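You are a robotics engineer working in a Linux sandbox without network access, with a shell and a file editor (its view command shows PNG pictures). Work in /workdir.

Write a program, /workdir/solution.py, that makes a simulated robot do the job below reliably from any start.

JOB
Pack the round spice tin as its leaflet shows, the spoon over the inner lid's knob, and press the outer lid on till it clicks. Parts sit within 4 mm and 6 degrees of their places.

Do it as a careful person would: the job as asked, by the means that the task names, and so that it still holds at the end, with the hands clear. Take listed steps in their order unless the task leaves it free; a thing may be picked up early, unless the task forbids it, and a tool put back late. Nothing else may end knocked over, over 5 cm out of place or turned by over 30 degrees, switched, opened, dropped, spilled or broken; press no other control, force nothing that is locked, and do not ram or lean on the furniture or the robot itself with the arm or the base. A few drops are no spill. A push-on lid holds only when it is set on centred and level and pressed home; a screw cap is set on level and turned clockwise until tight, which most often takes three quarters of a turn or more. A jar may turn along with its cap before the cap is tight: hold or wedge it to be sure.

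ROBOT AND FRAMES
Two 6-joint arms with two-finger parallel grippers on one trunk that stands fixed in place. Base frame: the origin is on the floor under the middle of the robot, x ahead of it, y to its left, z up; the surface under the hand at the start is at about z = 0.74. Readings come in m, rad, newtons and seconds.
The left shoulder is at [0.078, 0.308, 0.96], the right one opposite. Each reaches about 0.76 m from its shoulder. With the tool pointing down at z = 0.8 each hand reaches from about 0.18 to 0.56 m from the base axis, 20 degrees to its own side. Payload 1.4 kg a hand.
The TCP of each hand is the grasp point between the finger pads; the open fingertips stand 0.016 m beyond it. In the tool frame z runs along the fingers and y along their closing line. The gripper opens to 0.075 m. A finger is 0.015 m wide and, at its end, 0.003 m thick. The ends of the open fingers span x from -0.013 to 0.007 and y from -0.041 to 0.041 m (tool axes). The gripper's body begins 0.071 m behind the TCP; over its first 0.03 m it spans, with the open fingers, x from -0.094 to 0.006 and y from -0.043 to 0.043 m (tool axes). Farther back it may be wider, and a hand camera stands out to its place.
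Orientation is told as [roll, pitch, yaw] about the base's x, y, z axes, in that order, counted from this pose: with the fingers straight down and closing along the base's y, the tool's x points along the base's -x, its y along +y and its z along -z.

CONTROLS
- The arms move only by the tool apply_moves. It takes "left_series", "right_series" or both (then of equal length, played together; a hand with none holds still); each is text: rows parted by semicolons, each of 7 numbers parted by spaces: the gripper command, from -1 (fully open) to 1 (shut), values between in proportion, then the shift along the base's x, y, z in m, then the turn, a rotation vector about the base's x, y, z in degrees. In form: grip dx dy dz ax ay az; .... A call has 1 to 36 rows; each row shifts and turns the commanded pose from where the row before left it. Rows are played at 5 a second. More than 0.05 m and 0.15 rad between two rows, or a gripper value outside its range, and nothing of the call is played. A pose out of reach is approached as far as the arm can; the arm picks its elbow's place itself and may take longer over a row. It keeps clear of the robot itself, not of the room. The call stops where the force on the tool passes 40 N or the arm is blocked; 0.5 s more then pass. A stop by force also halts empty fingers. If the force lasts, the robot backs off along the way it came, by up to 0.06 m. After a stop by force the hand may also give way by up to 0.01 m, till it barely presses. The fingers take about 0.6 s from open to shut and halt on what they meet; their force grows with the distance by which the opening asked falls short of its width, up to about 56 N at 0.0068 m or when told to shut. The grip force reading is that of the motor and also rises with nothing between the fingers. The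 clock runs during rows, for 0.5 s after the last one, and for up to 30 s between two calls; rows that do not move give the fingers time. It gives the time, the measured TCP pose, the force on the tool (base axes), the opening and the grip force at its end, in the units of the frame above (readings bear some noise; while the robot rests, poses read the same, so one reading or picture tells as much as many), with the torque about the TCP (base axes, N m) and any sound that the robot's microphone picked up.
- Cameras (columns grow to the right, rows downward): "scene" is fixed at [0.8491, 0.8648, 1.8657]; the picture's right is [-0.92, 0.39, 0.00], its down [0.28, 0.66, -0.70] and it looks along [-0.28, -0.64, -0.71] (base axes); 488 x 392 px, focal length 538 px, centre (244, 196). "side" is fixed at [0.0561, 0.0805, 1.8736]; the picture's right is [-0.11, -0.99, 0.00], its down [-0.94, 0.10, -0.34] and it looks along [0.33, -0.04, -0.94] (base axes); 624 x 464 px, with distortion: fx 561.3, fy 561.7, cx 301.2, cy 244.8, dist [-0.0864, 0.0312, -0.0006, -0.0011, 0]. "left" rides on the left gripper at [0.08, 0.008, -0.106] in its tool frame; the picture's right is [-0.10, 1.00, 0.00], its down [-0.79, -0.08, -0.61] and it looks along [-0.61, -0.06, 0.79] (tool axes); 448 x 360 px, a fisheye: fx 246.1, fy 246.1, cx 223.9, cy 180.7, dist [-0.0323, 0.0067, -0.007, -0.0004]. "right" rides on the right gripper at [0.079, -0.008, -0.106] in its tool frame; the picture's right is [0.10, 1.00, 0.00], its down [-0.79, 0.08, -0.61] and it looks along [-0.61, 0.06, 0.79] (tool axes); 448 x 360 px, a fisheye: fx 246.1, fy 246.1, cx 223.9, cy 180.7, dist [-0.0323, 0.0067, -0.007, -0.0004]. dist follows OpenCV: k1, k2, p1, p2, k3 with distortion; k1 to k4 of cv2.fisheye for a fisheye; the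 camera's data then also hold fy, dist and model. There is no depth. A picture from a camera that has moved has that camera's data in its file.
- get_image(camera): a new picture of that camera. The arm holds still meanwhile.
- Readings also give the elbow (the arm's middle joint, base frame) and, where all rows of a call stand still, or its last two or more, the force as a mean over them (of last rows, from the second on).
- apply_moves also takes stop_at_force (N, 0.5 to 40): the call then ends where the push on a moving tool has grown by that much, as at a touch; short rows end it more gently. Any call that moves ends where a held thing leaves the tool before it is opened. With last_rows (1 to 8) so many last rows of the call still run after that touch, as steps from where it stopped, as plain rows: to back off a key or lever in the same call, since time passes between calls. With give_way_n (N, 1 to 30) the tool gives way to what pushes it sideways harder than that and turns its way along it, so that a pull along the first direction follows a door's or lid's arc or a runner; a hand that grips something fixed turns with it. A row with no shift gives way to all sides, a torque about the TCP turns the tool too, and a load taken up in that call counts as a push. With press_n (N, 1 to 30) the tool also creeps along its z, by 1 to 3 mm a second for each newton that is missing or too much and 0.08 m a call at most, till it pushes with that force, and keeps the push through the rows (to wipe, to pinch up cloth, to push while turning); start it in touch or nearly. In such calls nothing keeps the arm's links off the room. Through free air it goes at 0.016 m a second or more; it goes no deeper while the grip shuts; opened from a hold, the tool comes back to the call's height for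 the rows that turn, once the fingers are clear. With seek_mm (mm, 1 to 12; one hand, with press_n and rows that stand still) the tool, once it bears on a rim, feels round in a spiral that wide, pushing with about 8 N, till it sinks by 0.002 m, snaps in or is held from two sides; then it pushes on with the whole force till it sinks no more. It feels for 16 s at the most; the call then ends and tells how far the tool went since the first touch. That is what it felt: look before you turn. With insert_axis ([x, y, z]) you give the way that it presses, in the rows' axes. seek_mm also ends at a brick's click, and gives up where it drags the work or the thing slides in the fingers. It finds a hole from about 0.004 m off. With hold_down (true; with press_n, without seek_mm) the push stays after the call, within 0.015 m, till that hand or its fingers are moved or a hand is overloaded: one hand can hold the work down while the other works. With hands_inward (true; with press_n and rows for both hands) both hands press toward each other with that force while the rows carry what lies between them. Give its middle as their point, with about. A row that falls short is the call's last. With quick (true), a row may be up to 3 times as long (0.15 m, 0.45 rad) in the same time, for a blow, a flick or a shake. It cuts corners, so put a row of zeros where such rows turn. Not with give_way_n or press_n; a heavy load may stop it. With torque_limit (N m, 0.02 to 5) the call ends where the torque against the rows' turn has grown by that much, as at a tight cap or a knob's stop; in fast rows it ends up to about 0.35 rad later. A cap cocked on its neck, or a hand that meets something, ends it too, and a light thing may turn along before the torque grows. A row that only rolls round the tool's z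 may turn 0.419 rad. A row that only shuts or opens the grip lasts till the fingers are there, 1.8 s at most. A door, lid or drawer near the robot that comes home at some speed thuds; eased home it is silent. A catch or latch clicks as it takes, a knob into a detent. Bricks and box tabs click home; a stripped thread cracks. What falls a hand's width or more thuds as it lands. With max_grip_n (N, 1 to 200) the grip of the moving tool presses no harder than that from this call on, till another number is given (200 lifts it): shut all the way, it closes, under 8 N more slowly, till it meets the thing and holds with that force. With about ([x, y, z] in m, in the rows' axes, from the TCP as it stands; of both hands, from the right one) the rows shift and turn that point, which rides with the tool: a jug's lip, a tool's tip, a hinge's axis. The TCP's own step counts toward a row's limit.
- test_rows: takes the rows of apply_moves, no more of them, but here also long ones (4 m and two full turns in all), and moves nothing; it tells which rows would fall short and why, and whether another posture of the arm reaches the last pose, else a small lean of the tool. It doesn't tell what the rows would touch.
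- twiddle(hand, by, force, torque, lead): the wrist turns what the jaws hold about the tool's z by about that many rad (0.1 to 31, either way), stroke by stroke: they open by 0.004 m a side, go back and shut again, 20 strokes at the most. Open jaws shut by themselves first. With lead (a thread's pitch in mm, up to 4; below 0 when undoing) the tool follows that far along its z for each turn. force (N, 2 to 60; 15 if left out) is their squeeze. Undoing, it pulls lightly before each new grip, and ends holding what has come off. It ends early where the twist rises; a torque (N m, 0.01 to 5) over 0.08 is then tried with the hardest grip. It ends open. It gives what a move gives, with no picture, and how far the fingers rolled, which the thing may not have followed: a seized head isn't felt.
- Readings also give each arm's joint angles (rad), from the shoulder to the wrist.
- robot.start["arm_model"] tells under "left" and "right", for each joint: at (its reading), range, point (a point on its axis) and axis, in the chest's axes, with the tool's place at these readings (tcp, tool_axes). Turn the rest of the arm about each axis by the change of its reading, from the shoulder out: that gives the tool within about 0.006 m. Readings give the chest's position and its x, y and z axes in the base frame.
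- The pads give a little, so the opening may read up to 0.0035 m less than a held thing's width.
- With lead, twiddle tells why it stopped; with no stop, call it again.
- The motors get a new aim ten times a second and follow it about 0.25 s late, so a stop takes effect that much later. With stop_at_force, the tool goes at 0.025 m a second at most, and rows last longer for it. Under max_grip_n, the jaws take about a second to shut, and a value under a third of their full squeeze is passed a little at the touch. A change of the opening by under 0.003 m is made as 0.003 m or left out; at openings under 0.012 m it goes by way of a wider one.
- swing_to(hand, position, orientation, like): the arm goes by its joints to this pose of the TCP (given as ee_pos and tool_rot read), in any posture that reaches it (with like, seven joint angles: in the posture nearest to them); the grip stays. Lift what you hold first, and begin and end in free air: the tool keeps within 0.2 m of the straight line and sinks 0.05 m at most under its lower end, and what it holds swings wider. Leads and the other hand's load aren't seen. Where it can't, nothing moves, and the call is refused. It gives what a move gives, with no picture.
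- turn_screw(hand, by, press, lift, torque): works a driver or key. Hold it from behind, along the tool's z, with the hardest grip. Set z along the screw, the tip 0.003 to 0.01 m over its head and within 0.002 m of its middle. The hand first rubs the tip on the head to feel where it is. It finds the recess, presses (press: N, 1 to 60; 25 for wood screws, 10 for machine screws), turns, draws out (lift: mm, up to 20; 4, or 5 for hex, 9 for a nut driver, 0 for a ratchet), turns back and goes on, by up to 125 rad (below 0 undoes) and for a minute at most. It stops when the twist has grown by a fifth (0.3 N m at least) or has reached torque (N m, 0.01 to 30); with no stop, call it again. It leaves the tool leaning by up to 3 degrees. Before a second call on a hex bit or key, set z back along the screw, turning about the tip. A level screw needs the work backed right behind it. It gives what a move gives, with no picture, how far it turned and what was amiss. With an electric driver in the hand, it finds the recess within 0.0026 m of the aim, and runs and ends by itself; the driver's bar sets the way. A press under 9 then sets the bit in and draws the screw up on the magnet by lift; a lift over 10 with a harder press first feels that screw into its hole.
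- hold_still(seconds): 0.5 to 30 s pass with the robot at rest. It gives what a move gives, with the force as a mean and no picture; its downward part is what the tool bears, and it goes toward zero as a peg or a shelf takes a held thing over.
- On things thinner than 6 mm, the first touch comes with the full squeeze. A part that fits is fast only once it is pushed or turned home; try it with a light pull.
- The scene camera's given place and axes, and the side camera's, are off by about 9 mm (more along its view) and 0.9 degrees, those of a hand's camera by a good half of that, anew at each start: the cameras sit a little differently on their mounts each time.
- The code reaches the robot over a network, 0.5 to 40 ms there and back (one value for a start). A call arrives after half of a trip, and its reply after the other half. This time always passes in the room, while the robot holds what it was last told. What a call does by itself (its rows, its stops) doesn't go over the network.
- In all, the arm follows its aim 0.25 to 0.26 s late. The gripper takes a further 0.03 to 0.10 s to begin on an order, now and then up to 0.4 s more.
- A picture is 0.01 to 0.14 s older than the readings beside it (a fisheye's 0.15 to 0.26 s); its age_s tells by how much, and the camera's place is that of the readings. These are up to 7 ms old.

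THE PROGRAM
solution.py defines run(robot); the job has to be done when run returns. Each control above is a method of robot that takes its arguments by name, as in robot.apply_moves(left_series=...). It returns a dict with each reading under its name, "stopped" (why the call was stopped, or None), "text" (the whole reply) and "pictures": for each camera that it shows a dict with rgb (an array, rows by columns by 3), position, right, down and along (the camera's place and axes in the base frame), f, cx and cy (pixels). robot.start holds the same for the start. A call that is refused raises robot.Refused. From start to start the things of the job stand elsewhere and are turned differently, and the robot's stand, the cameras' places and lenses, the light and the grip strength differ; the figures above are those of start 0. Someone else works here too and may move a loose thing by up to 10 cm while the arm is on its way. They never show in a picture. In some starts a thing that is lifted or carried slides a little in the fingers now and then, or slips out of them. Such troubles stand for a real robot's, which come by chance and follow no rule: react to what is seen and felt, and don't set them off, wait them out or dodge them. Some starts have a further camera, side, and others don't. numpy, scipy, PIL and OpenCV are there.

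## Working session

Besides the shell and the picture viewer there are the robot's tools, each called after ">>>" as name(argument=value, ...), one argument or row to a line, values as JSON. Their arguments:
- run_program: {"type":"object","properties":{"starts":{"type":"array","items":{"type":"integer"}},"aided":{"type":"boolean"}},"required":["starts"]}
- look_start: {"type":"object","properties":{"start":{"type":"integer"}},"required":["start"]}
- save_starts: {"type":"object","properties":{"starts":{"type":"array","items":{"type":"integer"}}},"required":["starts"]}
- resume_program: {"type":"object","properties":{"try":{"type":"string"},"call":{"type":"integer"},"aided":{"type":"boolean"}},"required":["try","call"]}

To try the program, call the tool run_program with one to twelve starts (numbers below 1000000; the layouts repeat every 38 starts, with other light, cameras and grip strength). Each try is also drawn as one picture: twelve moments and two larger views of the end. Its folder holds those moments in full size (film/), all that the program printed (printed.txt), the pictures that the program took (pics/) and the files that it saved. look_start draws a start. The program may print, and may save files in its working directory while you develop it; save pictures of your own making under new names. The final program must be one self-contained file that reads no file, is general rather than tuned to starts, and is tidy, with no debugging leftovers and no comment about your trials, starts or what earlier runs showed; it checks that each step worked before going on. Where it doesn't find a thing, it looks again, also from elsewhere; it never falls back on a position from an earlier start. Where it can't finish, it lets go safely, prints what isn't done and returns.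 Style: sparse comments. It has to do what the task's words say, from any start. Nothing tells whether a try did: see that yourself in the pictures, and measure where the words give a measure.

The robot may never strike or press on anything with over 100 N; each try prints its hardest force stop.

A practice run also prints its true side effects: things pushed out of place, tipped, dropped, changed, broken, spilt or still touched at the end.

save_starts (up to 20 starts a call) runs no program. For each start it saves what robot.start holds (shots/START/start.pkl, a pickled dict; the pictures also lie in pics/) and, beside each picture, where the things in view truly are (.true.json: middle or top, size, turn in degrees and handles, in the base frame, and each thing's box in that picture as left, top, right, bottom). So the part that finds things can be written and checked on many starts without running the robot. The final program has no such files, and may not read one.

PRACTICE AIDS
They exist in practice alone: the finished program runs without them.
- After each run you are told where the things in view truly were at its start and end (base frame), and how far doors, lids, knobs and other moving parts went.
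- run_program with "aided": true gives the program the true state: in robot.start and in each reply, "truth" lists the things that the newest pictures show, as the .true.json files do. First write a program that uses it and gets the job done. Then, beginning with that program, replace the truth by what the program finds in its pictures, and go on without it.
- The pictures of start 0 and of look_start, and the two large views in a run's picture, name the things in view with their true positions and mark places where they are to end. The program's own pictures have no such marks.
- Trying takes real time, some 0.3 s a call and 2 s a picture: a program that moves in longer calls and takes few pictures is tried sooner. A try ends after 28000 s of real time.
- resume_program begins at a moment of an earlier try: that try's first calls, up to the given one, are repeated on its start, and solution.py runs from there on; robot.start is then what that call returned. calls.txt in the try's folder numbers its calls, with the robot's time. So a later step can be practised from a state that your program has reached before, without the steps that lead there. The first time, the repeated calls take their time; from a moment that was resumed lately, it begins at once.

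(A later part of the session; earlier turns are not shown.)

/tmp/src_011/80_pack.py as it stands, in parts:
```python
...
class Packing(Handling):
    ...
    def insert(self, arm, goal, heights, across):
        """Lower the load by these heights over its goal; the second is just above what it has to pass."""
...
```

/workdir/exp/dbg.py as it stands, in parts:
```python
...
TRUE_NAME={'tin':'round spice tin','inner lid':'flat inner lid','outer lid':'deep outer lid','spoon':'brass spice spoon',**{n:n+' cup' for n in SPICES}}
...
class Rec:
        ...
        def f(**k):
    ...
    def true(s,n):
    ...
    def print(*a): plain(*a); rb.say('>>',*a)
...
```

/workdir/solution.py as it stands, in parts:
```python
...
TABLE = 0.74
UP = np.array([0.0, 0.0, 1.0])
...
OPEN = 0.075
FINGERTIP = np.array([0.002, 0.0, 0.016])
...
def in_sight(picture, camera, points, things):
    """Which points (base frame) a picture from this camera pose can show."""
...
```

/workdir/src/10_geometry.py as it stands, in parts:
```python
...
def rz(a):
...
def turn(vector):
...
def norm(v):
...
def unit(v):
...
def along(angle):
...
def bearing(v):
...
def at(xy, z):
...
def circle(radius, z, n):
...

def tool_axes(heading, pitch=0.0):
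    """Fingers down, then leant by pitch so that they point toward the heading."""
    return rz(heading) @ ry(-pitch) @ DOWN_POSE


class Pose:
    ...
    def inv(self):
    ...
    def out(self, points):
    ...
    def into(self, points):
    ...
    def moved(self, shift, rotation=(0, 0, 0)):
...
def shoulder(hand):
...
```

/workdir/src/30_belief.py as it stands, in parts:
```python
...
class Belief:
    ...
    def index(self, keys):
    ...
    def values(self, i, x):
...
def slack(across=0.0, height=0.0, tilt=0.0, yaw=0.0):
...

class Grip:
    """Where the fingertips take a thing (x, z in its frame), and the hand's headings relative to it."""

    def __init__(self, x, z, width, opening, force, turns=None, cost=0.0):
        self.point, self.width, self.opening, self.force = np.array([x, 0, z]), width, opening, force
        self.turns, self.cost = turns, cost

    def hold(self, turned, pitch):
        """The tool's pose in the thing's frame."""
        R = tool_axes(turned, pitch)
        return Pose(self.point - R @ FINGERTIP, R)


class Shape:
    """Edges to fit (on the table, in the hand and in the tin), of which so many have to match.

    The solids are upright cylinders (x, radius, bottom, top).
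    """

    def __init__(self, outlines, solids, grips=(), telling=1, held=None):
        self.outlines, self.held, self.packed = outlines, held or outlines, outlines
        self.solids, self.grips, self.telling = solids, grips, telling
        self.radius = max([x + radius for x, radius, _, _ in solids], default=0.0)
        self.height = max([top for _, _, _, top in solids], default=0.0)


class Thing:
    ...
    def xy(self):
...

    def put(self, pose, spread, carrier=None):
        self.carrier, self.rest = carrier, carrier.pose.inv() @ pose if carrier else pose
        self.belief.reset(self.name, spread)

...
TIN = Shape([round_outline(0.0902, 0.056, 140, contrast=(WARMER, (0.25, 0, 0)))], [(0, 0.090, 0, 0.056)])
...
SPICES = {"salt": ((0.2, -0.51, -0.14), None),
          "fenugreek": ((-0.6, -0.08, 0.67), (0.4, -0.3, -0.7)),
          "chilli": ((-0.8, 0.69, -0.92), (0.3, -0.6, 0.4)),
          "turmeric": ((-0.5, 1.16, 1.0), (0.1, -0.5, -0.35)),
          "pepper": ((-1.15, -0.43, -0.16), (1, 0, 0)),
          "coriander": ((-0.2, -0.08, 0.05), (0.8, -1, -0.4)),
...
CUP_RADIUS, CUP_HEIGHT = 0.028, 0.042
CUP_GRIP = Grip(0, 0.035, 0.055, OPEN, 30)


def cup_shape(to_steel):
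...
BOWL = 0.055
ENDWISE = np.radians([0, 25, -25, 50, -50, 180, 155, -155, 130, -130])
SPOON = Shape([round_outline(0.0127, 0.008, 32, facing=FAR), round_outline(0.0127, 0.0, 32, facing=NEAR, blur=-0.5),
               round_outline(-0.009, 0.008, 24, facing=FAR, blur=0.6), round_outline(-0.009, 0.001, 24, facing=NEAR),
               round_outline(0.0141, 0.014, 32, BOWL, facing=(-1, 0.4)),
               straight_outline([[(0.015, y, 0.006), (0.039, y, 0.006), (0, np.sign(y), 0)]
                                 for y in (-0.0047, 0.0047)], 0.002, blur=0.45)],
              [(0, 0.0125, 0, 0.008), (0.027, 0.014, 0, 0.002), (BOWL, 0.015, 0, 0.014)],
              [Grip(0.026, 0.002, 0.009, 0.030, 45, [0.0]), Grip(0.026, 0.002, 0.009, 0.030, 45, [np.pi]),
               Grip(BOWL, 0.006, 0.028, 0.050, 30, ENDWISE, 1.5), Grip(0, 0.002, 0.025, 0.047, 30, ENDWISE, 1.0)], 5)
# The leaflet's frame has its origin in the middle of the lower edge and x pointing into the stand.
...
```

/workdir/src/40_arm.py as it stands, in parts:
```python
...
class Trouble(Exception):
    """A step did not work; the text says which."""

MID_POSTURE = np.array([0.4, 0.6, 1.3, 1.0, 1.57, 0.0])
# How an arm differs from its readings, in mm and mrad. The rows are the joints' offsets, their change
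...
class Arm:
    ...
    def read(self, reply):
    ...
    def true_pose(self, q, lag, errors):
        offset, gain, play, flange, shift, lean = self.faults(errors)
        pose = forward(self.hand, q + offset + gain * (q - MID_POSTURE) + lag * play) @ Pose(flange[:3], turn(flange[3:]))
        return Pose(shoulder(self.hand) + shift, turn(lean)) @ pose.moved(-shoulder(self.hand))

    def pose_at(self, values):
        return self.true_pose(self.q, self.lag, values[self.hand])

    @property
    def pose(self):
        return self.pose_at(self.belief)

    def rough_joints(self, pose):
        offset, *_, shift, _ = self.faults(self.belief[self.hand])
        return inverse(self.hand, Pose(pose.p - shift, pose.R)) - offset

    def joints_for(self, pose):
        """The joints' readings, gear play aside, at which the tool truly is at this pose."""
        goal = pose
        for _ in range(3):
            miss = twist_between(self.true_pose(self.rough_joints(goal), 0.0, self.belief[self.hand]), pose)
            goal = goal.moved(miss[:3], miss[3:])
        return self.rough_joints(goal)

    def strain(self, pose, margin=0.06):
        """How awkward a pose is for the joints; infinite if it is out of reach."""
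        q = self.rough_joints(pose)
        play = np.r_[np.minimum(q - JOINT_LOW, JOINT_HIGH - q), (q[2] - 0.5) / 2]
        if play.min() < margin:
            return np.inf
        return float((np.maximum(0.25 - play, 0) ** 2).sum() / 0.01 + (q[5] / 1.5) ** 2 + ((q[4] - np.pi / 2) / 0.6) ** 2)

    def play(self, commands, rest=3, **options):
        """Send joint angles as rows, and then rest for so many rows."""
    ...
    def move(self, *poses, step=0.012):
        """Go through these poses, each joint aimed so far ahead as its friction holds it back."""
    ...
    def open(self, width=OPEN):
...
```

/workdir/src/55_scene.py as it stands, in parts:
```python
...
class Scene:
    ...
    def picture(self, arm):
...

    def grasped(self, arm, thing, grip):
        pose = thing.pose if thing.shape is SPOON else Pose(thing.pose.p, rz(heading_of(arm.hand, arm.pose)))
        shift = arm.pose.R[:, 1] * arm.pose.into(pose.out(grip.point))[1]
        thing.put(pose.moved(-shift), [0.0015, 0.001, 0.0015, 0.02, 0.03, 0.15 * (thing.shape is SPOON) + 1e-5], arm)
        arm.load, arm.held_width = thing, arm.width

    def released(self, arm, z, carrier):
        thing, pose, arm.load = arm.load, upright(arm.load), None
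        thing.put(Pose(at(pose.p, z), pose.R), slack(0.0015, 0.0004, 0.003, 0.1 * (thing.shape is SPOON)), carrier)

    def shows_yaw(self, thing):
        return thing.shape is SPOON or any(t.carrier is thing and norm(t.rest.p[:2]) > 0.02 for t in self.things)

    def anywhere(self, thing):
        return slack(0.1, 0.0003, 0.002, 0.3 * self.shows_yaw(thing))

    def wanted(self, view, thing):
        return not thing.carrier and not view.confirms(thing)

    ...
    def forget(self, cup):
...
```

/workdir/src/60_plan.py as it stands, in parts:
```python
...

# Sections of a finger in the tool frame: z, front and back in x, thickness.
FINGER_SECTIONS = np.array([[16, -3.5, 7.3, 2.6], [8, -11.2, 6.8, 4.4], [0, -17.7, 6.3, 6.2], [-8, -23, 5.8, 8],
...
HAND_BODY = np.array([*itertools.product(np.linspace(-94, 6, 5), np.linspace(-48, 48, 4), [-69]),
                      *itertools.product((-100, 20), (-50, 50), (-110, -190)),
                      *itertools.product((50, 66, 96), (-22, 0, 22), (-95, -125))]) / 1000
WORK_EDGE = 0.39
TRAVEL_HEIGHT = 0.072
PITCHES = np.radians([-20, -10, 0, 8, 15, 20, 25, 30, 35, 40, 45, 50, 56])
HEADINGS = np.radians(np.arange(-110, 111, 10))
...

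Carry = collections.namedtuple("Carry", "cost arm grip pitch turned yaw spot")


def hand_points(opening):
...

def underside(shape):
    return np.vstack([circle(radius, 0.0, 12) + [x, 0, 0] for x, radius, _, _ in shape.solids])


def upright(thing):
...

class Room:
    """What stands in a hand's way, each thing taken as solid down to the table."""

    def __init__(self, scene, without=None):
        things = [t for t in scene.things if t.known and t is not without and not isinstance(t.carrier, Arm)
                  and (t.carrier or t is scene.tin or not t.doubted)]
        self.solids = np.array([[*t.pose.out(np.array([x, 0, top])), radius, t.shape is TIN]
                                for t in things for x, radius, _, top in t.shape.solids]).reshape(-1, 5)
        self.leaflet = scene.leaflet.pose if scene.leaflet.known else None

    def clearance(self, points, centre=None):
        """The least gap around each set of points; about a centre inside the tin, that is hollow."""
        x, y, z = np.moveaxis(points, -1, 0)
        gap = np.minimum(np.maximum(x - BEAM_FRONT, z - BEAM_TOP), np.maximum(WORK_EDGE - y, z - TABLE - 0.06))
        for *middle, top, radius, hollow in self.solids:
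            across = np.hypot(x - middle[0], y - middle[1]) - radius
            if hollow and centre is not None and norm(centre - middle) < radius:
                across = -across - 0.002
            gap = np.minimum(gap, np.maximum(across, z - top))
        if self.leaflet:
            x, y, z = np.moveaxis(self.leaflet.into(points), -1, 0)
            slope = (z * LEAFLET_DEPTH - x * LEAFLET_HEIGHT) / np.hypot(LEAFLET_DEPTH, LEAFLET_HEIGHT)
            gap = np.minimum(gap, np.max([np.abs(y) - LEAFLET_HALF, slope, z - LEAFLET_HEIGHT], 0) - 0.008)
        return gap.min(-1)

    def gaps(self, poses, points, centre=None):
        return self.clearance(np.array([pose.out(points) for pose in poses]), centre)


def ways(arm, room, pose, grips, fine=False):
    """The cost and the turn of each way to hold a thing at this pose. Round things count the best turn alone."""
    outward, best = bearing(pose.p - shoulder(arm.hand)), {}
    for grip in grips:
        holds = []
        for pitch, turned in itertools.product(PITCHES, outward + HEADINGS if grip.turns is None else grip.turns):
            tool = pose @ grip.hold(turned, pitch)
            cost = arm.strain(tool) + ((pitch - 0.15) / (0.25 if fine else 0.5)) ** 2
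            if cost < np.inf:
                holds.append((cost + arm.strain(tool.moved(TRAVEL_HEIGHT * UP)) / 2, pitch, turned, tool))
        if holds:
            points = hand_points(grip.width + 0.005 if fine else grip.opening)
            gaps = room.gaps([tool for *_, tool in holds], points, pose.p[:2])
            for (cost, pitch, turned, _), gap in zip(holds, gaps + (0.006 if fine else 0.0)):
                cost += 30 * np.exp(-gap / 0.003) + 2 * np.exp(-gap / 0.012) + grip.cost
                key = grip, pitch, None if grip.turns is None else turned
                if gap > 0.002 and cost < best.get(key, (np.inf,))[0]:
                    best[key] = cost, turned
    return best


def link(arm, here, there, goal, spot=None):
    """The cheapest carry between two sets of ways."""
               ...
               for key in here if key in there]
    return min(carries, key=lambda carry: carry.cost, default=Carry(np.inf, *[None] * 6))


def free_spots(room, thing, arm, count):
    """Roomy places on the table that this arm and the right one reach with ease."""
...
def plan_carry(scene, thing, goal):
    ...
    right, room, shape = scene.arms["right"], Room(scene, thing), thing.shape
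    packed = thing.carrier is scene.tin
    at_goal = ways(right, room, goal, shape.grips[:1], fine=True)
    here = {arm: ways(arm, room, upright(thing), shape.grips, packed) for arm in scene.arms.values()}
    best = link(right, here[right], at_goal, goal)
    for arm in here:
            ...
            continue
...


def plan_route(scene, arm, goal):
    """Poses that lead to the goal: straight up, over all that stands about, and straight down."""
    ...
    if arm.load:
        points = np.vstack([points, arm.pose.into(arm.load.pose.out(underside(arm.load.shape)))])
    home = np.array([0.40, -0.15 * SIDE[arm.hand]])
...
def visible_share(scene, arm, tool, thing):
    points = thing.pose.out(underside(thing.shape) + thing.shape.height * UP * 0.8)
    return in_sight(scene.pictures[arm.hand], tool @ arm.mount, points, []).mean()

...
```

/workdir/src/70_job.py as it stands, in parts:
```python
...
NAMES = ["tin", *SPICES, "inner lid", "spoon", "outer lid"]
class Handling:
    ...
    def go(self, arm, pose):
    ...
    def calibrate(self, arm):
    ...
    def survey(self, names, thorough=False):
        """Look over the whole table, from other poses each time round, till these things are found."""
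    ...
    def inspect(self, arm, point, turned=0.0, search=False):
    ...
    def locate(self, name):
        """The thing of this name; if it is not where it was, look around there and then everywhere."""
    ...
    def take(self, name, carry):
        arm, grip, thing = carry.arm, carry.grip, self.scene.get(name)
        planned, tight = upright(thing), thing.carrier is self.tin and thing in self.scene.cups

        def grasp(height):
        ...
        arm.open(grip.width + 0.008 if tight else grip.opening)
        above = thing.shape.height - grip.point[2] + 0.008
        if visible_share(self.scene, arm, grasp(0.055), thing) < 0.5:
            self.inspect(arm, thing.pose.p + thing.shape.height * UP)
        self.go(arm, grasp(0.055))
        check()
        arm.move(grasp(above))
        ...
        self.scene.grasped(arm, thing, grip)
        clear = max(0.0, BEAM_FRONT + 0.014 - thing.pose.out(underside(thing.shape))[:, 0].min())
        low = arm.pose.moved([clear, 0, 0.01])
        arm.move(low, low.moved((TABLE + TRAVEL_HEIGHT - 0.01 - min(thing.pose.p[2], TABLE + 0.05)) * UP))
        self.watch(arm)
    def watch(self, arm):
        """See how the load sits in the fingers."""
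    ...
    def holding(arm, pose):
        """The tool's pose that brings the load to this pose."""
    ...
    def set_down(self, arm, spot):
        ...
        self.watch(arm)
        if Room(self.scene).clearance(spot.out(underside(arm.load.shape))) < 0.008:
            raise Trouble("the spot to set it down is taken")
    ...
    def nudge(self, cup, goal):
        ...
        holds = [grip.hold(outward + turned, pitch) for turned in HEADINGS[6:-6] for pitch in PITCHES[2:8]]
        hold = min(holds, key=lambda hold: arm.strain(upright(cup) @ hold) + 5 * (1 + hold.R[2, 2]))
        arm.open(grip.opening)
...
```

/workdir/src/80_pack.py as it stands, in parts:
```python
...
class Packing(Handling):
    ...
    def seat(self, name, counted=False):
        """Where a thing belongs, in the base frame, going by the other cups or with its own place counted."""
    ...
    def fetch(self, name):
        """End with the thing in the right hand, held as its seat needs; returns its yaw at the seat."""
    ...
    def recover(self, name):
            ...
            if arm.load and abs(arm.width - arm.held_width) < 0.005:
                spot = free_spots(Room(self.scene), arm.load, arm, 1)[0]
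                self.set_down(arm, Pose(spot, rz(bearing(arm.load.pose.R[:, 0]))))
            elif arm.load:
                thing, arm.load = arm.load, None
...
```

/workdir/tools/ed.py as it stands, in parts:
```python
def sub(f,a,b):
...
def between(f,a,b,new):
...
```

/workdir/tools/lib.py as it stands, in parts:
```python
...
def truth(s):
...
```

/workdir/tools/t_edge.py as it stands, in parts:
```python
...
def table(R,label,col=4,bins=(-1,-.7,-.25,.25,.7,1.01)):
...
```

```bash
cd /workdir && export OMP_NUM_THREADS=1 OPENBLAS_NUM_THREADS=1 && rm -rf /tmp/src_014 && cp -r src /tmp/src_014 && cat > /tmp/p.py <<'E'
import sys; sys.path.insert(0,'tools')
from ed import *
B='src/30_belief.py'; L='src/60_plan.py'; J='src/70_job.py'; S='src/55_scene.py'; A='src/40_arm.py'; K='src/80_pack.py'; P='src/20_picture.py'
sub('src/10_geometry.py','''def tool_axes(''','''def tilt(R):
    return float(np.arccos(np.clip(R[2, 2], -1, 1)))


def tool_axes(''')
between(B,'class Grip:','class Shape:','''class Grip:
    """Where the fingertips take a thing: at (x, z) in its frame and so deep beyond that.

    turns are the hand's headings relative to the thing (any, if None), and pitches bounds its pitch.
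    """

    def __init__(self, x, z, width, opening, force, turns=None, pitches=(-1.0, 1.0), depth=0.0, cost=0.0):
        self.point, self.width, self.opening, self.force = np.array([x, 0, z]), width, opening, force
        self.turns, self.pitches, self.depth, self.cost = turns, pitches, depth, cost

    def hold(self, turned, pitch):
        """The tool's pose in the thing's frame."""
        R = tool_axes(turned, pitch)
        return Pose(self.point - R @ (FINGERTIP - self.depth * UP), R)


''')
sub(B,'''        self.height = max([top for _, _, _, top in solids], default=0.0)
''','''        self.height = max([top for _, _, _, top in solids], default=0.0)
        self.hull = np.reshape([circle(radius, z, 12) + [x, 0, 0] for x, radius, *ends in solids for z in ends], (-1, 3))
''')
sub(B,'''    def put(self, pose, spread''','''    @property
    def frame(self):
        """The pose, without the turn about its own axis if the thing is round."""
        pose = self.pose
        return pose if self.shape is SPOON else Pose(pose.p, turn(unit(np.cross(UP, pose.R[:, 2])) * tilt(pose.R)))

    @property
    def hull(self):
        return self.pose.out(self.shape.hull)

    def put(self, pose, spread''')
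sub(B,'''CUP_GRIP = Grip(0, 0.035, 0.055, OPEN, 30)
''','''CUP_GRIP = Grip(0, 0.035, 0.055, OPEN, 30)
SIDE_GRIPS = [Grip(0, z, 0.054, OPEN, 30, pitches=(-2.2, 2.2), depth=0.008, cost=cost) for z, cost in ((0.024, 0), (0.034, 2))]
''')
sub(B,'''              [Grip(0.026, 0.002, 0.009, 0.030, 45, [0.0]), Grip(0.026, 0.002, 0.009, 0.030, 45, [np.pi]),
               Grip(BOWL, 0.006, 0.028, 0.050, 30, ENDWISE, 1.5), Grip(0, 0.002, 0.025, 0.047, 30, ENDWISE, 1.0)], 5)''',
'''              [Grip(0.024, 0.002, 0.009, 0.030, 45, [0.0], (-0.01, 0.8)),
               Grip(0.027, 0.002, 0.009, 0.030, 45, [np.pi], (-0.2, 0.55)),
               Grip(BOWL, 0.006, 0.028, 0.050, 30, ENDWISE, cost=1.5), Grip(0, 0.002, 0.025, 0.047, 30, ENDWISE, cost=1.0)], 5)''')
# hand geometry moves to the arm section
s=open(L).read(); i=s.index('# Sections of a finger'); j=s.index('WORK_EDGE'); geo=s[i:j]; open(L,'w').write(s[:i]+s[j:])
sub(A,'MID_POSTURE = ',geo+'MID_POSTURE = ')
sub(A,'''        """How awkward a pose is for the joints; infinite if it is out of reach."""''','''        """How awkward a pose is for the joints; infinite if it is out of reach or puts the hand on the table."""''')
sub(A,"        if play.min() < margin:","        if play.min() < margin or pose.out(HAND_BODY)[:, 2].min() < TABLE + 0.012:")
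between(L,'def underside(','class Room:','')
sub(L,"            if cost < np.inf:\n                holds","            if cost < np.inf and grip.pitches[0] < pitch < grip.pitches[1]:\n                holds")
sub(L,"ways(arm, room, upright(thing), shape.grips, packed)","ways(arm, room, thing.frame, shape.grips, packed)")
sub(L,"packed = thing.carrier is scene.tin","packed = scene.in_tin(thing)")
sub(L,"arm.pose.into(arm.load.pose.out(underside(arm.load.shape)))","arm.pose.into(arm.load.hull)")
sub(L,'''    points = thing.pose.out(underside(thing.shape) + thing.shape.height * UP * 0.8)
    return in_sight(scene.pictures[arm.hand], tool @ arm.mount, points, []).mean()''','''    return in_sight(scene.pictures[arm.hand], tool @ arm.mount, thing.hull, []).mean()''')
sub(L,'def plan_route(','''def plan_rescue(scene, thing):
    """How to take a thing that lies askew, so that it can be stood up."""
    room, frame, carries = Room(scene, thing), thing.frame, []
    grips = thing.shape.grips + SIDE_GRIPS * (thing in scene.cups)
    for arm, grip in itertools.product(scene.arms.values(), grips):
        turns = bearing(frame.R[:, 2]) + np.radians(np.arange(0, 360, 15)) if grip.turns is None else grip.turns
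        points = hand_points(min(grip.opening, grip.width + 0.014))
        for turned, pitch in itertools.product(turns, np.radians(np.arange(-60, 91, 10))):
            tool = frame @ grip.hold(turned, pitch)
            lean = tilt(-tool.R)
            if lean < 1.05 and grip.pitches[0] < pitch < grip.pitches[1] and tool.out(points)[:, 2].min() > TABLE:
                gap, left_over = room.gaps([tool], points, frame.p[:2])[0], max(0, pitch - 0.8, -pitch - 0.4)
                cost = (arm.strain(tool) + arm.strain(tool.moved(TRAVEL_HEIGHT * UP)) / 2 + grip.cost + (lean / 0.5) ** 2
                        + (tool.R[2, 1] / 0.2) ** 2 + (left_over / 0.2) ** 2 + 15 * np.exp(-gap / 0.003))
                if gap > -0.003 and left_over < 0.75:
                    carries.append(Carry(cost, arm, grip, pitch, turned, None, None))
    best = min(carries, key=lambda carry: carry.cost, default=NO_CARRY)
    if best.cost == np.inf:
        raise Trouble("no hand can get at it where it fell")
    return best


def plan_rest(scene, arm):
    """The pose in which to set the load down on a free spot, as upright as the arm allows."""
    room, local, points, best = Room(scene), arm.load.local, hand_points(OPEN), (np.inf, None)
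    for spot in free_spots(room, arm.load, arm, 5):
        for heading, pitch in itertools.product(bearing(spot - shoulder(arm.hand)) + HEADINGS[1::2], [-0.5, *PITCHES]):
            rest = Pose(spot, tool_axes(heading, pitch) @ local.R)
            rest = rest.moved((TABLE - rest.out(arm.load.shape.hull)[:, 2].min()) * UP)
            tool = rest @ local.inv()
            cost = arm.strain(tool) + arm.strain(tool.moved(TRAVEL_HEIGHT * UP)) / 2 + (tilt(rest.R) / 0.15) ** 2
            if cost < best[0] and room.gaps([tool], points)[0] > 0.008:
                best = cost, rest
    if best[1] is None:
        raise Trouble("there is no free spot to set it down")
    return best[1]


def plan_route(''')
sub(L,'''Carry = collections.namedtuple("Carry", "cost arm grip pitch turned yaw spot")
''','''Carry = collections.namedtuple("Carry", "cost arm grip pitch turned yaw spot")
NO_CARRY = Carry(np.inf, *[None] * 6)
''')
sub(L,"default=Carry(np.inf, *[None] * 6))","default=NO_CARRY)")
between(S,'    def grasped(','    def shows_yaw(','''    def grasped(self, arm, thing, grip):
        pose, across = thing.pose, arm.pose.R[:, 1]
        if thing.shape is not SPOON:
            ahead = unit(np.cross(across, pose.R[:, 2]))
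            pose = Pose(pose.p, np.stack([ahead, across, np.cross(ahead, across)], 1))
        shift = across * arm.pose.into(pose.out(grip.point))[1]
        thing.put(pose.moved(-shift), [0.0015, 0.001, 0.0015, 0.02, 0.03, 0.15 * (thing.shape is SPOON) + 1e-5], arm)
        arm.load, arm.held_width = thing, arm.width

    def released(self, arm, z, carrier):
        thing, pose, arm.load = arm.load, arm.load.pose, None
        spread = slack(0.0015 + 0.015 * tilt(pose.R), 0.0004, 0.003, 0.1 * (thing.shape is SPOON))
        thing.put(Pose(at(pose.p, z), rz(bearing(pose.R[:, 0]))), spread, carrier)

    def in_tin(self, thing):
        return self.tin.known and norm(thing.xy - self.tin.xy) < TIN.radius

''')
sub(J,"planned, tight = upright(thing), thing.carrier is self.tin and thing in self.scene.cups","planned, tight = thing.frame, self.scene.in_tin(thing) and thing in self.scene.cups")
s=open(J).read().replace('upright(thing)','thing.frame').replace('upright(cup)','cup.frame'); open(J,'w').write(s)
sub(J,'''        above = thing.shape.height - grip.point[2] + 0.008
        if visible_share(self.scene, arm, grasp(0.055), thing) < 0.5:
            self.inspect(arm, thing.pose.p + thing.shape.height * UP)
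        self.go(arm, grasp(0.055))
''','''        above = thing.hull[:, 2].max() - grasp(0.0).out(FINGERTIP)[2] + 0.008
        if visible_share(self.scene, arm, grasp(above + 0.04), thing) < 0.5:
            self.inspect(arm, thing.hull.mean(0))
        self.go(arm, grasp(above + 0.04))
''')
sub(J,"thing.pose.out(underside(thing.shape))[:, 0].min())","thing.hull[:, 0].min())")
sub(J,"low.moved((TABLE + TRAVEL_HEIGHT - 0.01 - min(thing.pose.p[2], TABLE + 0.05)) * UP))","low.moved(max(0.015, TABLE + TRAVEL_HEIGHT - 0.01 - thing.hull[:, 2].min()) * UP))")
sub(J,"spot.out(underside(arm.load.shape))","spot.out(arm.load.shape.hull)")
sub(K,'''                spot = free_spots(Room(self.scene), arm.load, arm, 1)[0]
                self.set_down(arm, Pose(spot, rz(bearing(arm.load.pose.R[:, 0]))))
''','''                self.set_down(arm, plan_rest(self.scene, arm))
''')
E
python3 /tmp/p.py; grep -n "upright(\|underside" src/*.py tools/*.py | grep -v '^tools/t_' ; cat > exp/drop.py <<'E'
def main(J,rb):
    S=J.scene; rng=np.random.default_rng(int(abs(rb.true('tin')[0][0]*7919+rb.true('tin')[0][1]*104729)*10)%100000); fallen=[]
    for arm in S.arms.values(): J.calibrate(arm)
    J.survey(NAMES,thorough=True)
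    def photos(arm,name):
        thing,arm.load=arm.load,None; thing.put(Pose(at(thing.xy,TABLE)),slack(0.01)); thing.doubted,thing.sightings=True,0
        arm.open(); arm.move(arm.pose.moved(0.07*UP)); S.picture(arm); p=np.array(rb.truth[TRUE_NAME[name]]['centre']); fallen.append(p); print('DROP',name,len(rb.log),p,rb.truth[TRUE_NAME[name]]['tilt'],'from tin %.0f'%(1000*norm(p[:2]-S.tin.xy)))
        keep=dict(S.spices),list(S.cups),list(S.things); find=S.find_cups,S.find_discs,S.find_spoon; S.find_cups=S.find_discs=S.find_spoon=lambda v:None
        for t in (0,1.0,-1.0):
            J.inspect(arm,at(p[:2]+rng.normal(0,.02,2),TABLE+.03),t); thing.doubted=True
        S.find_cups,S.find_discs,S.find_spoon=find
        if thing in S.cups:
            S.forget(thing); S.spices.pop(name,None)
        else: thing.rest=None
    def grab(name):
        rb.name=name; thing=J.locate(name); room=Room(S,thing); best=None
        for arm in S.arms.values():
            for (g,p,_),(c,t) in ways(arm,room,thing.frame,thing.shape.grips).items():
                if best is None or c<best.cost: best=Carry(c,arm,g,p,t,None,None)
        J.take(name,best); return best
    def topple(name):
        c=grab(name); arm=c.arm; local=arm.load.local; spots=[s for s in free_spots(Room(S),arm.load,arm,8) if all(norm(s[:2]-f[:2])>.1 for f in fallen)]
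        for _ in range(200):
            s=spots[rng.integers(len(spots))]; pitch=c.pitch+1.15 if c.pitch<.1 else c.pitch-1.15; R=tool_axes(bearing(s-shoulder(arm.hand))+rng.uniform(-1.6,1.6),np.clip(pitch,-.7,1.1))
            tool=Pose(s+.075*UP,R)
            if arm.strain(tool)<12 and Room(S).gaps([tool],hand_points(OPEN))[0]>.01: break
        J.go(arm,tool); J.watch(arm); photos(arm,name)
    def over_tin(name,lo,hi):
        rb.name=name; yaw=J.fetch(name); arm=J.right
        for _ in range(200):
            p=J.seat(name).p; xy=S.tin.xy+rng.uniform(lo,hi)*along(rng.uniform(0,7)); g=Pose(at(xy,TABLE+.07),rz(bearing(J.seat(name).R[:,0]) if name=='spoon' else yaw))
            if arm.strain(J.holding(arm,g))<12 and xy[0]>.3: break
        J.go(arm,J.holding(arm,g)); photos(arm,name)
    names=list(SPICES); k=int(rng.integers(0,6)); order=list(rng.permutation(names)); print('k',k)
    def tried(f,*a):
        try: f(*a)
        except Trouble as t: print('trouble',a,t); J.recover(a[0])
    for n in names[:k]: tried(J.pack,n)
    rest=[n for n in order if n not in names[:k]]
    for n in rest[1:4]: tried(topple,n)
    tried(over_tin,rest[0],0.01,0.07)
E
python3 tools/build.py exp/dbg.py exp/drop.py && python3 -c "import ast;ast.parse(open('solution.py').read())" && cat tools/t_plan.py
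```

```text
from lib import *
ORDER=list(SPICES)
def world_scene(s):
    T=truth(s); S=Scene(Dummy(start(s)))
    for h,a in S.arms.items(): p=Picture(start(s)['pictures'][h]); p.cover_gripper(a.mount,a.width); S.__dict__.setdefault('pictures',{})[h]=p
    for t in S.things: t.put(true_pose(t.name,T[TRUE_NAME[t.name]]),slack())
    for n in SPICES:
        c=Thing(S.belief,n,CUP); c.put(true_pose(n,T[TRUE_NAME[n]]),slack()); S.things.append(c); S.cups.append(c); S.spices[n]=c
    L=T.get('spice tin leaflet')
    if L:
        yaw=wrap(2*np.radians(L['yaw']+90))/2 if abs(wrap(2*np.radians(L['yaw']))/2)>np.pi/4 else wrap(2*np.radians(L['yaw']))/2
        S.leaflet.put(Pose(at(np.array(L['centre'][:2])-.0965*along(yaw),TABLE),rz(yaw)),slack())
    return S
if __name__=='__main__':
  DELTA=np.radians(float(sys.argv[1]))
  for s in map(int,sys.argv[2:]) if sys.argv[2:] else range(38):
    S=world_scene(s); t0=time.time(); out=bearing(S.tin.pose.p-shoulder('right')); txt=[]; tot=0
    ang={n:out+DELTA+np.radians(60*(6-k)) for k,n in enumerate(ORDER)}
    for n in ORDER+['inner lid','spoon','outer lid']:
        t=S.spices.get(n) or {x.name:x for x in S.things}[n]
        z={'inner lid':.046,'spoon':.049,'outer lid':.045}.get(n,.004)
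        goal=Pose(at(S.tin.xy+(.058*along(ang[n]) if n in ORDER[1:] else 0),TABLE+z),rz(ang['coriander'] if n=='spoon' else 0))
        w=n[:3]+':'
        for k in range(3):
            try:
                c=plan_carry(S,t,goal); a=c.arm
                for b in S.arms.values(): b.target=Pose([.28,-.41*SIDE[b.hand],.98],tool_axes(-.45*SIDE[b.hand]))
                tool=upright(t)@c.grip.hold(c.turned,c.pitch); a.width=c.grip.opening; plan_route(S,a,tool.moved(.055*UP))
                vis=visible_share(S,a,tool.moved(.055*UP),t)
                if vis<.5: w+='(blind%s)'%('!' if plan_viewpoint(S,a,t.pose.p+t.shape.height*UP) is None else '')
                dest=Pose(goal.p if c.spot is None else c.spot,rz(c.yaw))@c.grip.hold(c.turned if t.shape is SPOON else 0,c.pitch)
                a.q=inverse(a.hand,tool.moved(.072*UP)); a.target=a.pose; a.width=c.grip.width; t.put(Pose(t.pose.p+.072*UP+a.pose.p-tool.moved(.072*UP).p,t.pose.R),slack(),a); a.load=t
                r=plan_route(S,a,dest.moved((.02 if n in('inner lid','spoon','outer lid') and c.spot is None else .065)*UP)); a.load=None
            except Trouble as e: w+='FAIL '+str(e); S.arms['right'].load=S.arms['left'].load=None; break
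            w+='%s%d/%.0f '%(a.hand[0].upper() if c.spot is not None else '',np.degrees(c.pitch),c.cost)
            if c.spot is None: tot+=c.cost; break
            t.put(Pose(c.spot,rz(c.yaw)),slack())
        t.put(goal,slack(),S.tin); txt.append(w)
    print(s,'%.0fs %.0f'%(time.time()-t0,tot),''.join(txt))
```

```bash
cd /workdir && ls && wc -l src/*.py exp/*.py tools/*.py && cat exp/drop.py && cat exp/dbg.py
```

```text
exp
pics
runs
shots
solution.py
src
start0
tools
view
    17 src/00_head.py
   134 src/10_geometry.py
   270 src/20_picture.py
   215 src/30_belief.py
   184 src/40_arm.py
   164 src/50_view.py
   189 src/55_scene.py
   189 src/60_plan.py
   187 src/70_job.py
   142 src/80_pack.py
    52 exp/aid.py
    27 exp/base.py
    79 exp/dbg.py
    41 exp/drop.py
    25 exp/e1.py
    17 exp/e2.py
    41 exp/e3.py
    14 exp/e4.py
    11 exp/e5.py
    19 exp/kin.py
    15 exp/rec.py
    27 tools/anchored.py
     5 tools/build.py
    11 tools/cam.py
    18 tools/collect.py
     6 tools/ed.py
    67 tools/fingers.py
    13 tools/free_cam.py
    46 tools/kin.py
    26 tools/leaf.py
    91 tools/lib.py
    48 tools/replay.py
    15 tools/sheet.py
    11 tools/show.py
    19 tools/stack.py
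     6 tools/stops.py
    29 tools/t_ba.py
    14 tools/t_band.py
    19 tools/t_contrast.py
    18 tools/t_e2.py
    15 tools/t_e3.py
    13 tools/t_e4.py
    27 tools/t_edge.py
    31 tools/t_err.py
    30 tools/t_err2.py
    26 tools/t_find.py
    23 tools/t_fric.py
     6 tools/t_fric2.py
    22 tools/t_fric3.py
    26 tools/t_fric5.py
    16 tools/t_fric6.py
    25 tools/t_fric7.py
    19 tools/t_joint.py
    11 tools/t_leaf.py
    16 tools/t_lid.py
    16 tools/t_mark.py
    14 tools/t_mount.py
    39 tools/t_plan.py
    34 tools/t_prior.py
    17 tools/t_prof.py
    15 tools/t_show.py
    43 tools/t_true.py
    17 tools/zoom.py
  3022 total
def main(J,rb):
    S=J.scene; rng=np.random.default_rng(int(abs(rb.true('tin')[0][0]*7919+rb.true('tin')[0][1]*104729)*10)%100000); fallen=[]
    for arm in S.arms.values(): J.calibrate(arm)
    J.survey(NAMES,thorough=True)
    def photos(arm,name):
        thing,arm.load=arm.load,None; thing.put(Pose(at(thing.xy,TABLE)),slack(0.01)); thing.doubted,thing.sightings=True,0
        arm.open(); arm.move(arm.pose.moved(0.07*UP)); S.picture(arm); p=np.array(rb.truth[TRUE_NAME[name]]['centre']); fallen.append(p); print('DROP',name,len(rb.log),p,rb.truth[TRUE_NAME[name]]['tilt'],'from tin %.0f'%(1000*norm(p[:2]-S.tin.xy)))
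        keep=dict(S.spices),list(S.cups),list(S.things); find=S.find_cups,S.find_discs,S.find_spoon; S.find_cups=S.find_discs=S.find_spoon=lambda v:None
        for t in (0,1.0,-1.0):
            J.inspect(arm,at(p[:2]+rng.normal(0,.02,2),TABLE+.03),t); thing.doubted=True
        S.find_cups,S.find_discs,S.find_spoon=find
        if thing in S.cups:
            S.forget(thing); S.spices.pop(name,None)
        else: thing.rest=None
    def grab(name):
        rb.name=name; thing=J.locate(name); room=Room(S,thing); best=None
        for arm in S.arms.values():
            for (g,p,_),(c,t) in ways(arm,room,thing.frame,thing.shape.grips).items():
                if best is None or c<best.cost: best=Carry(c,arm,g,p,t,None,None)
        J.take(name,best); return best
    def topple(name):
        c=grab(name); arm=c.arm; local=arm.load.local; spots=[s for s in free_spots(Room(S),arm.load,arm,8) if all(norm(s[:2]-f[:2])>.1 for f in fallen)]
        for _ in range(200):
            s=spots[rng.integers(len(spots))]; pitch=c.pitch+1.15 if c.pitch<.1 else c.pitch-1.15; R=tool_axes(bearing(s-shoulder(arm.hand))+rng.uniform(-1.6,1.6),np.clip(pitch,-.7,1.1))
            tool=Pose(s+.075*UP,R)
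            if arm.strain(tool)<12 and Room(S).gaps([tool],hand_points(OPEN))[0]>.01: break
        J.go(arm,tool); J.watch(arm); photos(arm,name)
    def over_tin(name,lo,hi):
        rb.name=name; yaw=J.fetch(name); arm=J.right
        for _ in range(200):
            p=J.seat(name).p; xy=S.tin.xy+rng.uniform(lo,hi)*along(rng.uniform(0,7)); g=Pose(at(xy,TABLE+.07),rz(bearing(J.seat(name).R[:,0]) if name=='spoon' else yaw))
            if arm.strain(J.holding(arm,g))<12 and xy[0]>.3: break
        J.go(arm,J.holding(arm,g)); photos(arm,name)
    names=list(SPICES); k=int(rng.integers(0,6)); order=list(rng.permutation(names)); print('k',k)
    def tried(f,*a):
        try: f(*a)
        except Trouble as t: print('trouble',a,t); J.recover(a[0])
    for n in names[:k]: tried(J.pack,n)
    rest=[n for n in order if n not in names[:k]]
    for n in rest[1:4]: tried(topple,n)
    tried(over_tin,rest[0],0.01,0.07)
import pickle, time, sys, traceback
TRUE_NAME={'tin':'round spice tin','inner lid':'flat inner lid','outer lid':'deep outer lid','spoon':'brass spice spoon',**{n:n+' cup' for n in SPICES}}
def f1(v): return '['+' '.join('%5.1f'%x for x in v)+']'
class Rec:
    def __init__(s,robot):
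        s.r=robot; s.log=[('start',{},s.slim(robot.start))]; s.last=robot.start; s.start=robot.start; s.Refused=robot.Refused; s.truth={}; s.fresh=set(); s.note(robot.start); s.snaps=[]; s.lines=[]; s.job=None; s.name='tin'; s.tin0=s.true('tin')[0][:2] if s.true('tin') else 0
    def slim(s,out): return {**{k:v for k,v in out.items() if k!='arm_model'},'pictures':{c:{k:v for k,v in p.items() if k!='rgb'} for c,p in out.get('pictures',{}).items()}}
    def note(s,out):
        for t in out.get('truth',[]): s.truth[t['name']]=t
        if 'truth' in out: s.fresh={t['name'] for t in out['truth']}
    def say(s,*a): s.lines.append('%3d '%(len(s.log)-1)+' '.join(map(str,a)))
    def __getattr__(s,n):
        def f(**k):
            out=getattr(s.r,n)(**k); s.log.append((n,k,s.slim(out))); s.note(out)
            if 'left_ee_pos' in out:
                s.last=out; ex=[l for l in out['text'].split('\n') if l and not l.startswith(('left','right','chest','time','picture','truth'))]
                if ex and n!='get_image' or out.get('stopped'): s.say('!!',out.get('stopped'),ex)
            return out
        return f
    def true(s,n):
        tr=s.truth.get(TRUE_NAME.get(n))
        if tr:
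            yaw=np.radians(tr['yaw']); return at(np.array(tr['centre'][:2])-.0285*(n=='spoon')*along(yaw),tr['foot_top_z'][0]),yaw,tr['tilt']
    def save(s):
        pickle.dump(s.log,open('log.pkl','wb')); pickle.dump(s.snaps,open('snaps.pkl','wb')); open('trace.txt','w').write('\n'.join(s.lines)+'\n')
def state(S):
    B=S.belief; nm={c:n for n,c in S.spices.items()}; sh={TIN:'tin',**{s:n for n,s in CUPS.items()},INNER_LID:'inner',OUTER_LID:'outer',SPOON:'spoon',LEAFLET:'leaflet'}
    return dict(mean=B.mean.copy(),cov=B.covariance.astype(np.float64),slots=dict(B.slots),
      arms={h:dict(q=a.q,lag=a.lag,width=a.width,mount=(a.mount.p,a.mount.R),reading=(a.reading.p,a.reading.R),load=a.load and a.load.name) for h,a in S.arms.items()},
      things=[dict(key=t.name,name=nm.get(t,t.name),shape=sh[t.shape],rest=(t.rest.p,t.rest.R) if t.known else None,carrier=t.carrier and t.carrier.keys[0],doubted=t.doubted,sightings=t.sightings,colours=list(t.colours)) for t in S.things+[S.leaflet]])
_look=Scene.look
def look(S,arm,*a,**k):
    rb=S.robot; st=state(S); t0=time.process_time(); v=_look(S,arm,*a,**k); fr=sys._getframe(1); tags=[]
    while fr and len(tags)<3: tags.append(fr.f_code.co_name); fr=fr.f_back
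    tag='<'.join(t for t in tags if t not in('run','pack','watch','<genexpr>'))[:22]
    nm={c:n for n,c in S.spices.items()}; st.update(call=len(rb.log)-1,hand=arm.hand,tag=tag,target=rb.name,truth=dict(rb.truth),fresh=set(rb.fresh),after={nm.get(t,t.name):(t.pose.p,t.pose.R,v.match.get(t)) for t in S.things if t.known},cam=(v.camera.p,v.camera.R)); rb.snaps.append(st)
    t=S.spices.get(rb.name) or next((x for x in S.things if x.name==rb.name),None); txt=''
    if t and t.known and S.tin.known:
        rel=t.pose.p-S.tin.pose.p; txt='%-5s est%s m%.2f/%.2f'%(rb.name[:5],f1(rel*1000),v.match.get(t,-1),v.match.get(S.tin,-1)); tr,tt=rb.true(rb.name),rb.true('tin')
        if t.carrier is arm: txt+=' tilt%.1f'%np.degrees(np.arccos(min(1,t.pose.R[2,2])))
        if tr and tt: txt+=' err%s%s t%d'%(f1((rel-tr[0]+tt[0])*1000),'' if TRUE_NAME[rb.name] in rb.fresh else '(old)',tr[2])+(' yaw%.1f'%np.degrees(wrap(bearing(t.pose.R[:,0])-tr[1])) if t.shape is SPOON else '')
    rb.say(arm.hand[0],'%-22s'%tag,txt,'F%s w%.1f %.1fs'%(f1(arm.force),arm.width*1000,time.process_time()-t0),' '.join('?%s:%.2f'%(nm.get(x,x.name)[:5],v.match[x]) for x in S.things if v.misses(x)))
    return v
Scene.look=look
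_pack=Packing.pack
def pack(J,name,*a,**k): J.scene.robot.name=name; return _pack(J,name,*a,**k)
Packing.pack=pack
_plan=plan_carry
def plan_carry(S,t,goal):
    c=_plan(S,t,goal); S.robot.say('PLAN',S.robot.name,c.arm.hand,'cost %.1f pitch %.0f turned %.0f yaw %.0f x %.3f'%(c.cost,np.degrees(c.pitch),np.degrees(c.turned),np.degrees(c.yaw),c.grip.point[0]),'spot',c.spot); return c
_move=Arm.move
def move(a,*P,**k):
    _move(a,*P,**k); m=a.miss(P[-1])@rz(bearing(a.pose.p-shoulder(a.hand))); a.robot.say('  mv',sys._getframe(1).f_code.co_name[:8],'miss',f1(-m*1000),'z %.0f'%(((a.load.pose.p if a.load else a.pose.out(FINGERTIP))[2]-TABLE)*1000),'Fz %.1f'%a.force[2])
Arm.move=move
_push=Arm.push
def push(a,p,F):
    p0=a.pose.p; _push(a,p,F); a.robot.say('  push',f1(F),'F',f1(a.force),'moved',f1((a.pose.p-p0)*1000))
Arm.push=push
_nudge=Packing.nudge
def nudge(J,cup,goal):
    rb=J.scene.robot; keep=rb.name; rb.name=next(n for n,c in J.scene.spices.items() if c is cup); rb.say('NUDGE',rb.name,f1((goal().p-cup.pose.p)*1000))
    try: _nudge(J,cup,goal)
    finally: rb.name=keep
Packing.nudge=nudge
def summary(rb):
    if not rb.true('tin'): return
    tin=rb.true('tin')[0]; P={n:rb.true(n)[0]-tin for n in TRUE_NAME if rb.true(n)}
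    ring=[n for n in SPICES if n in BEARINGS and norm(P[n][:2])<.08]; a=bearing(np.sum([P[n][:2]@rz(BEARINGS[n])[:2,:2] for n in ring],0)) if ring else 0
    E={n:norm(P[n][:2]-(RING*along(a+BEARINGS[n]) if n in SPICES and n in BEARINGS else 0))*1000 for n in P if n!='tin'}
    print('ERR',' '.join('%s %.1f'%(n[:3],e) for n,e in E.items()),'spoonyaw %.1f'%np.degrees(wrap(rb.true('spoon')[1]-a-BEARINGS['spoon'])),'z',' '.join('%.0f'%(P[n][2]*1000) for n in ('inner lid','spoon','outer lid')))
def run(robot):
    rb=Rec(robot); t0=time.process_time(); global print; import builtins; plain=builtins.print
    def print(*a): plain(*a); rb.say('>>',*a)
    try: J=rb.job=Packing(rb); main(J,rb) if 'main' in globals() else J.run()
    except Exception: print(traceback.format_exc()[-900:])
    finally:
        try: summary(rb)
        except Exception as e: print('no summary',e)
        print('tin moved %.0f'%(1000*norm(rb.true('tin')[0][:2]-rb.tin0)) if rb.true('tin') else '','nudges',sum('NUDGE' in l for l in rb.lines),'calls',len(rb.log),'pics',len(rb.snaps),'t %.0f cpu %.0f'%(rb.last['time_s'],time.process_time()-t0)); rb.save()
```

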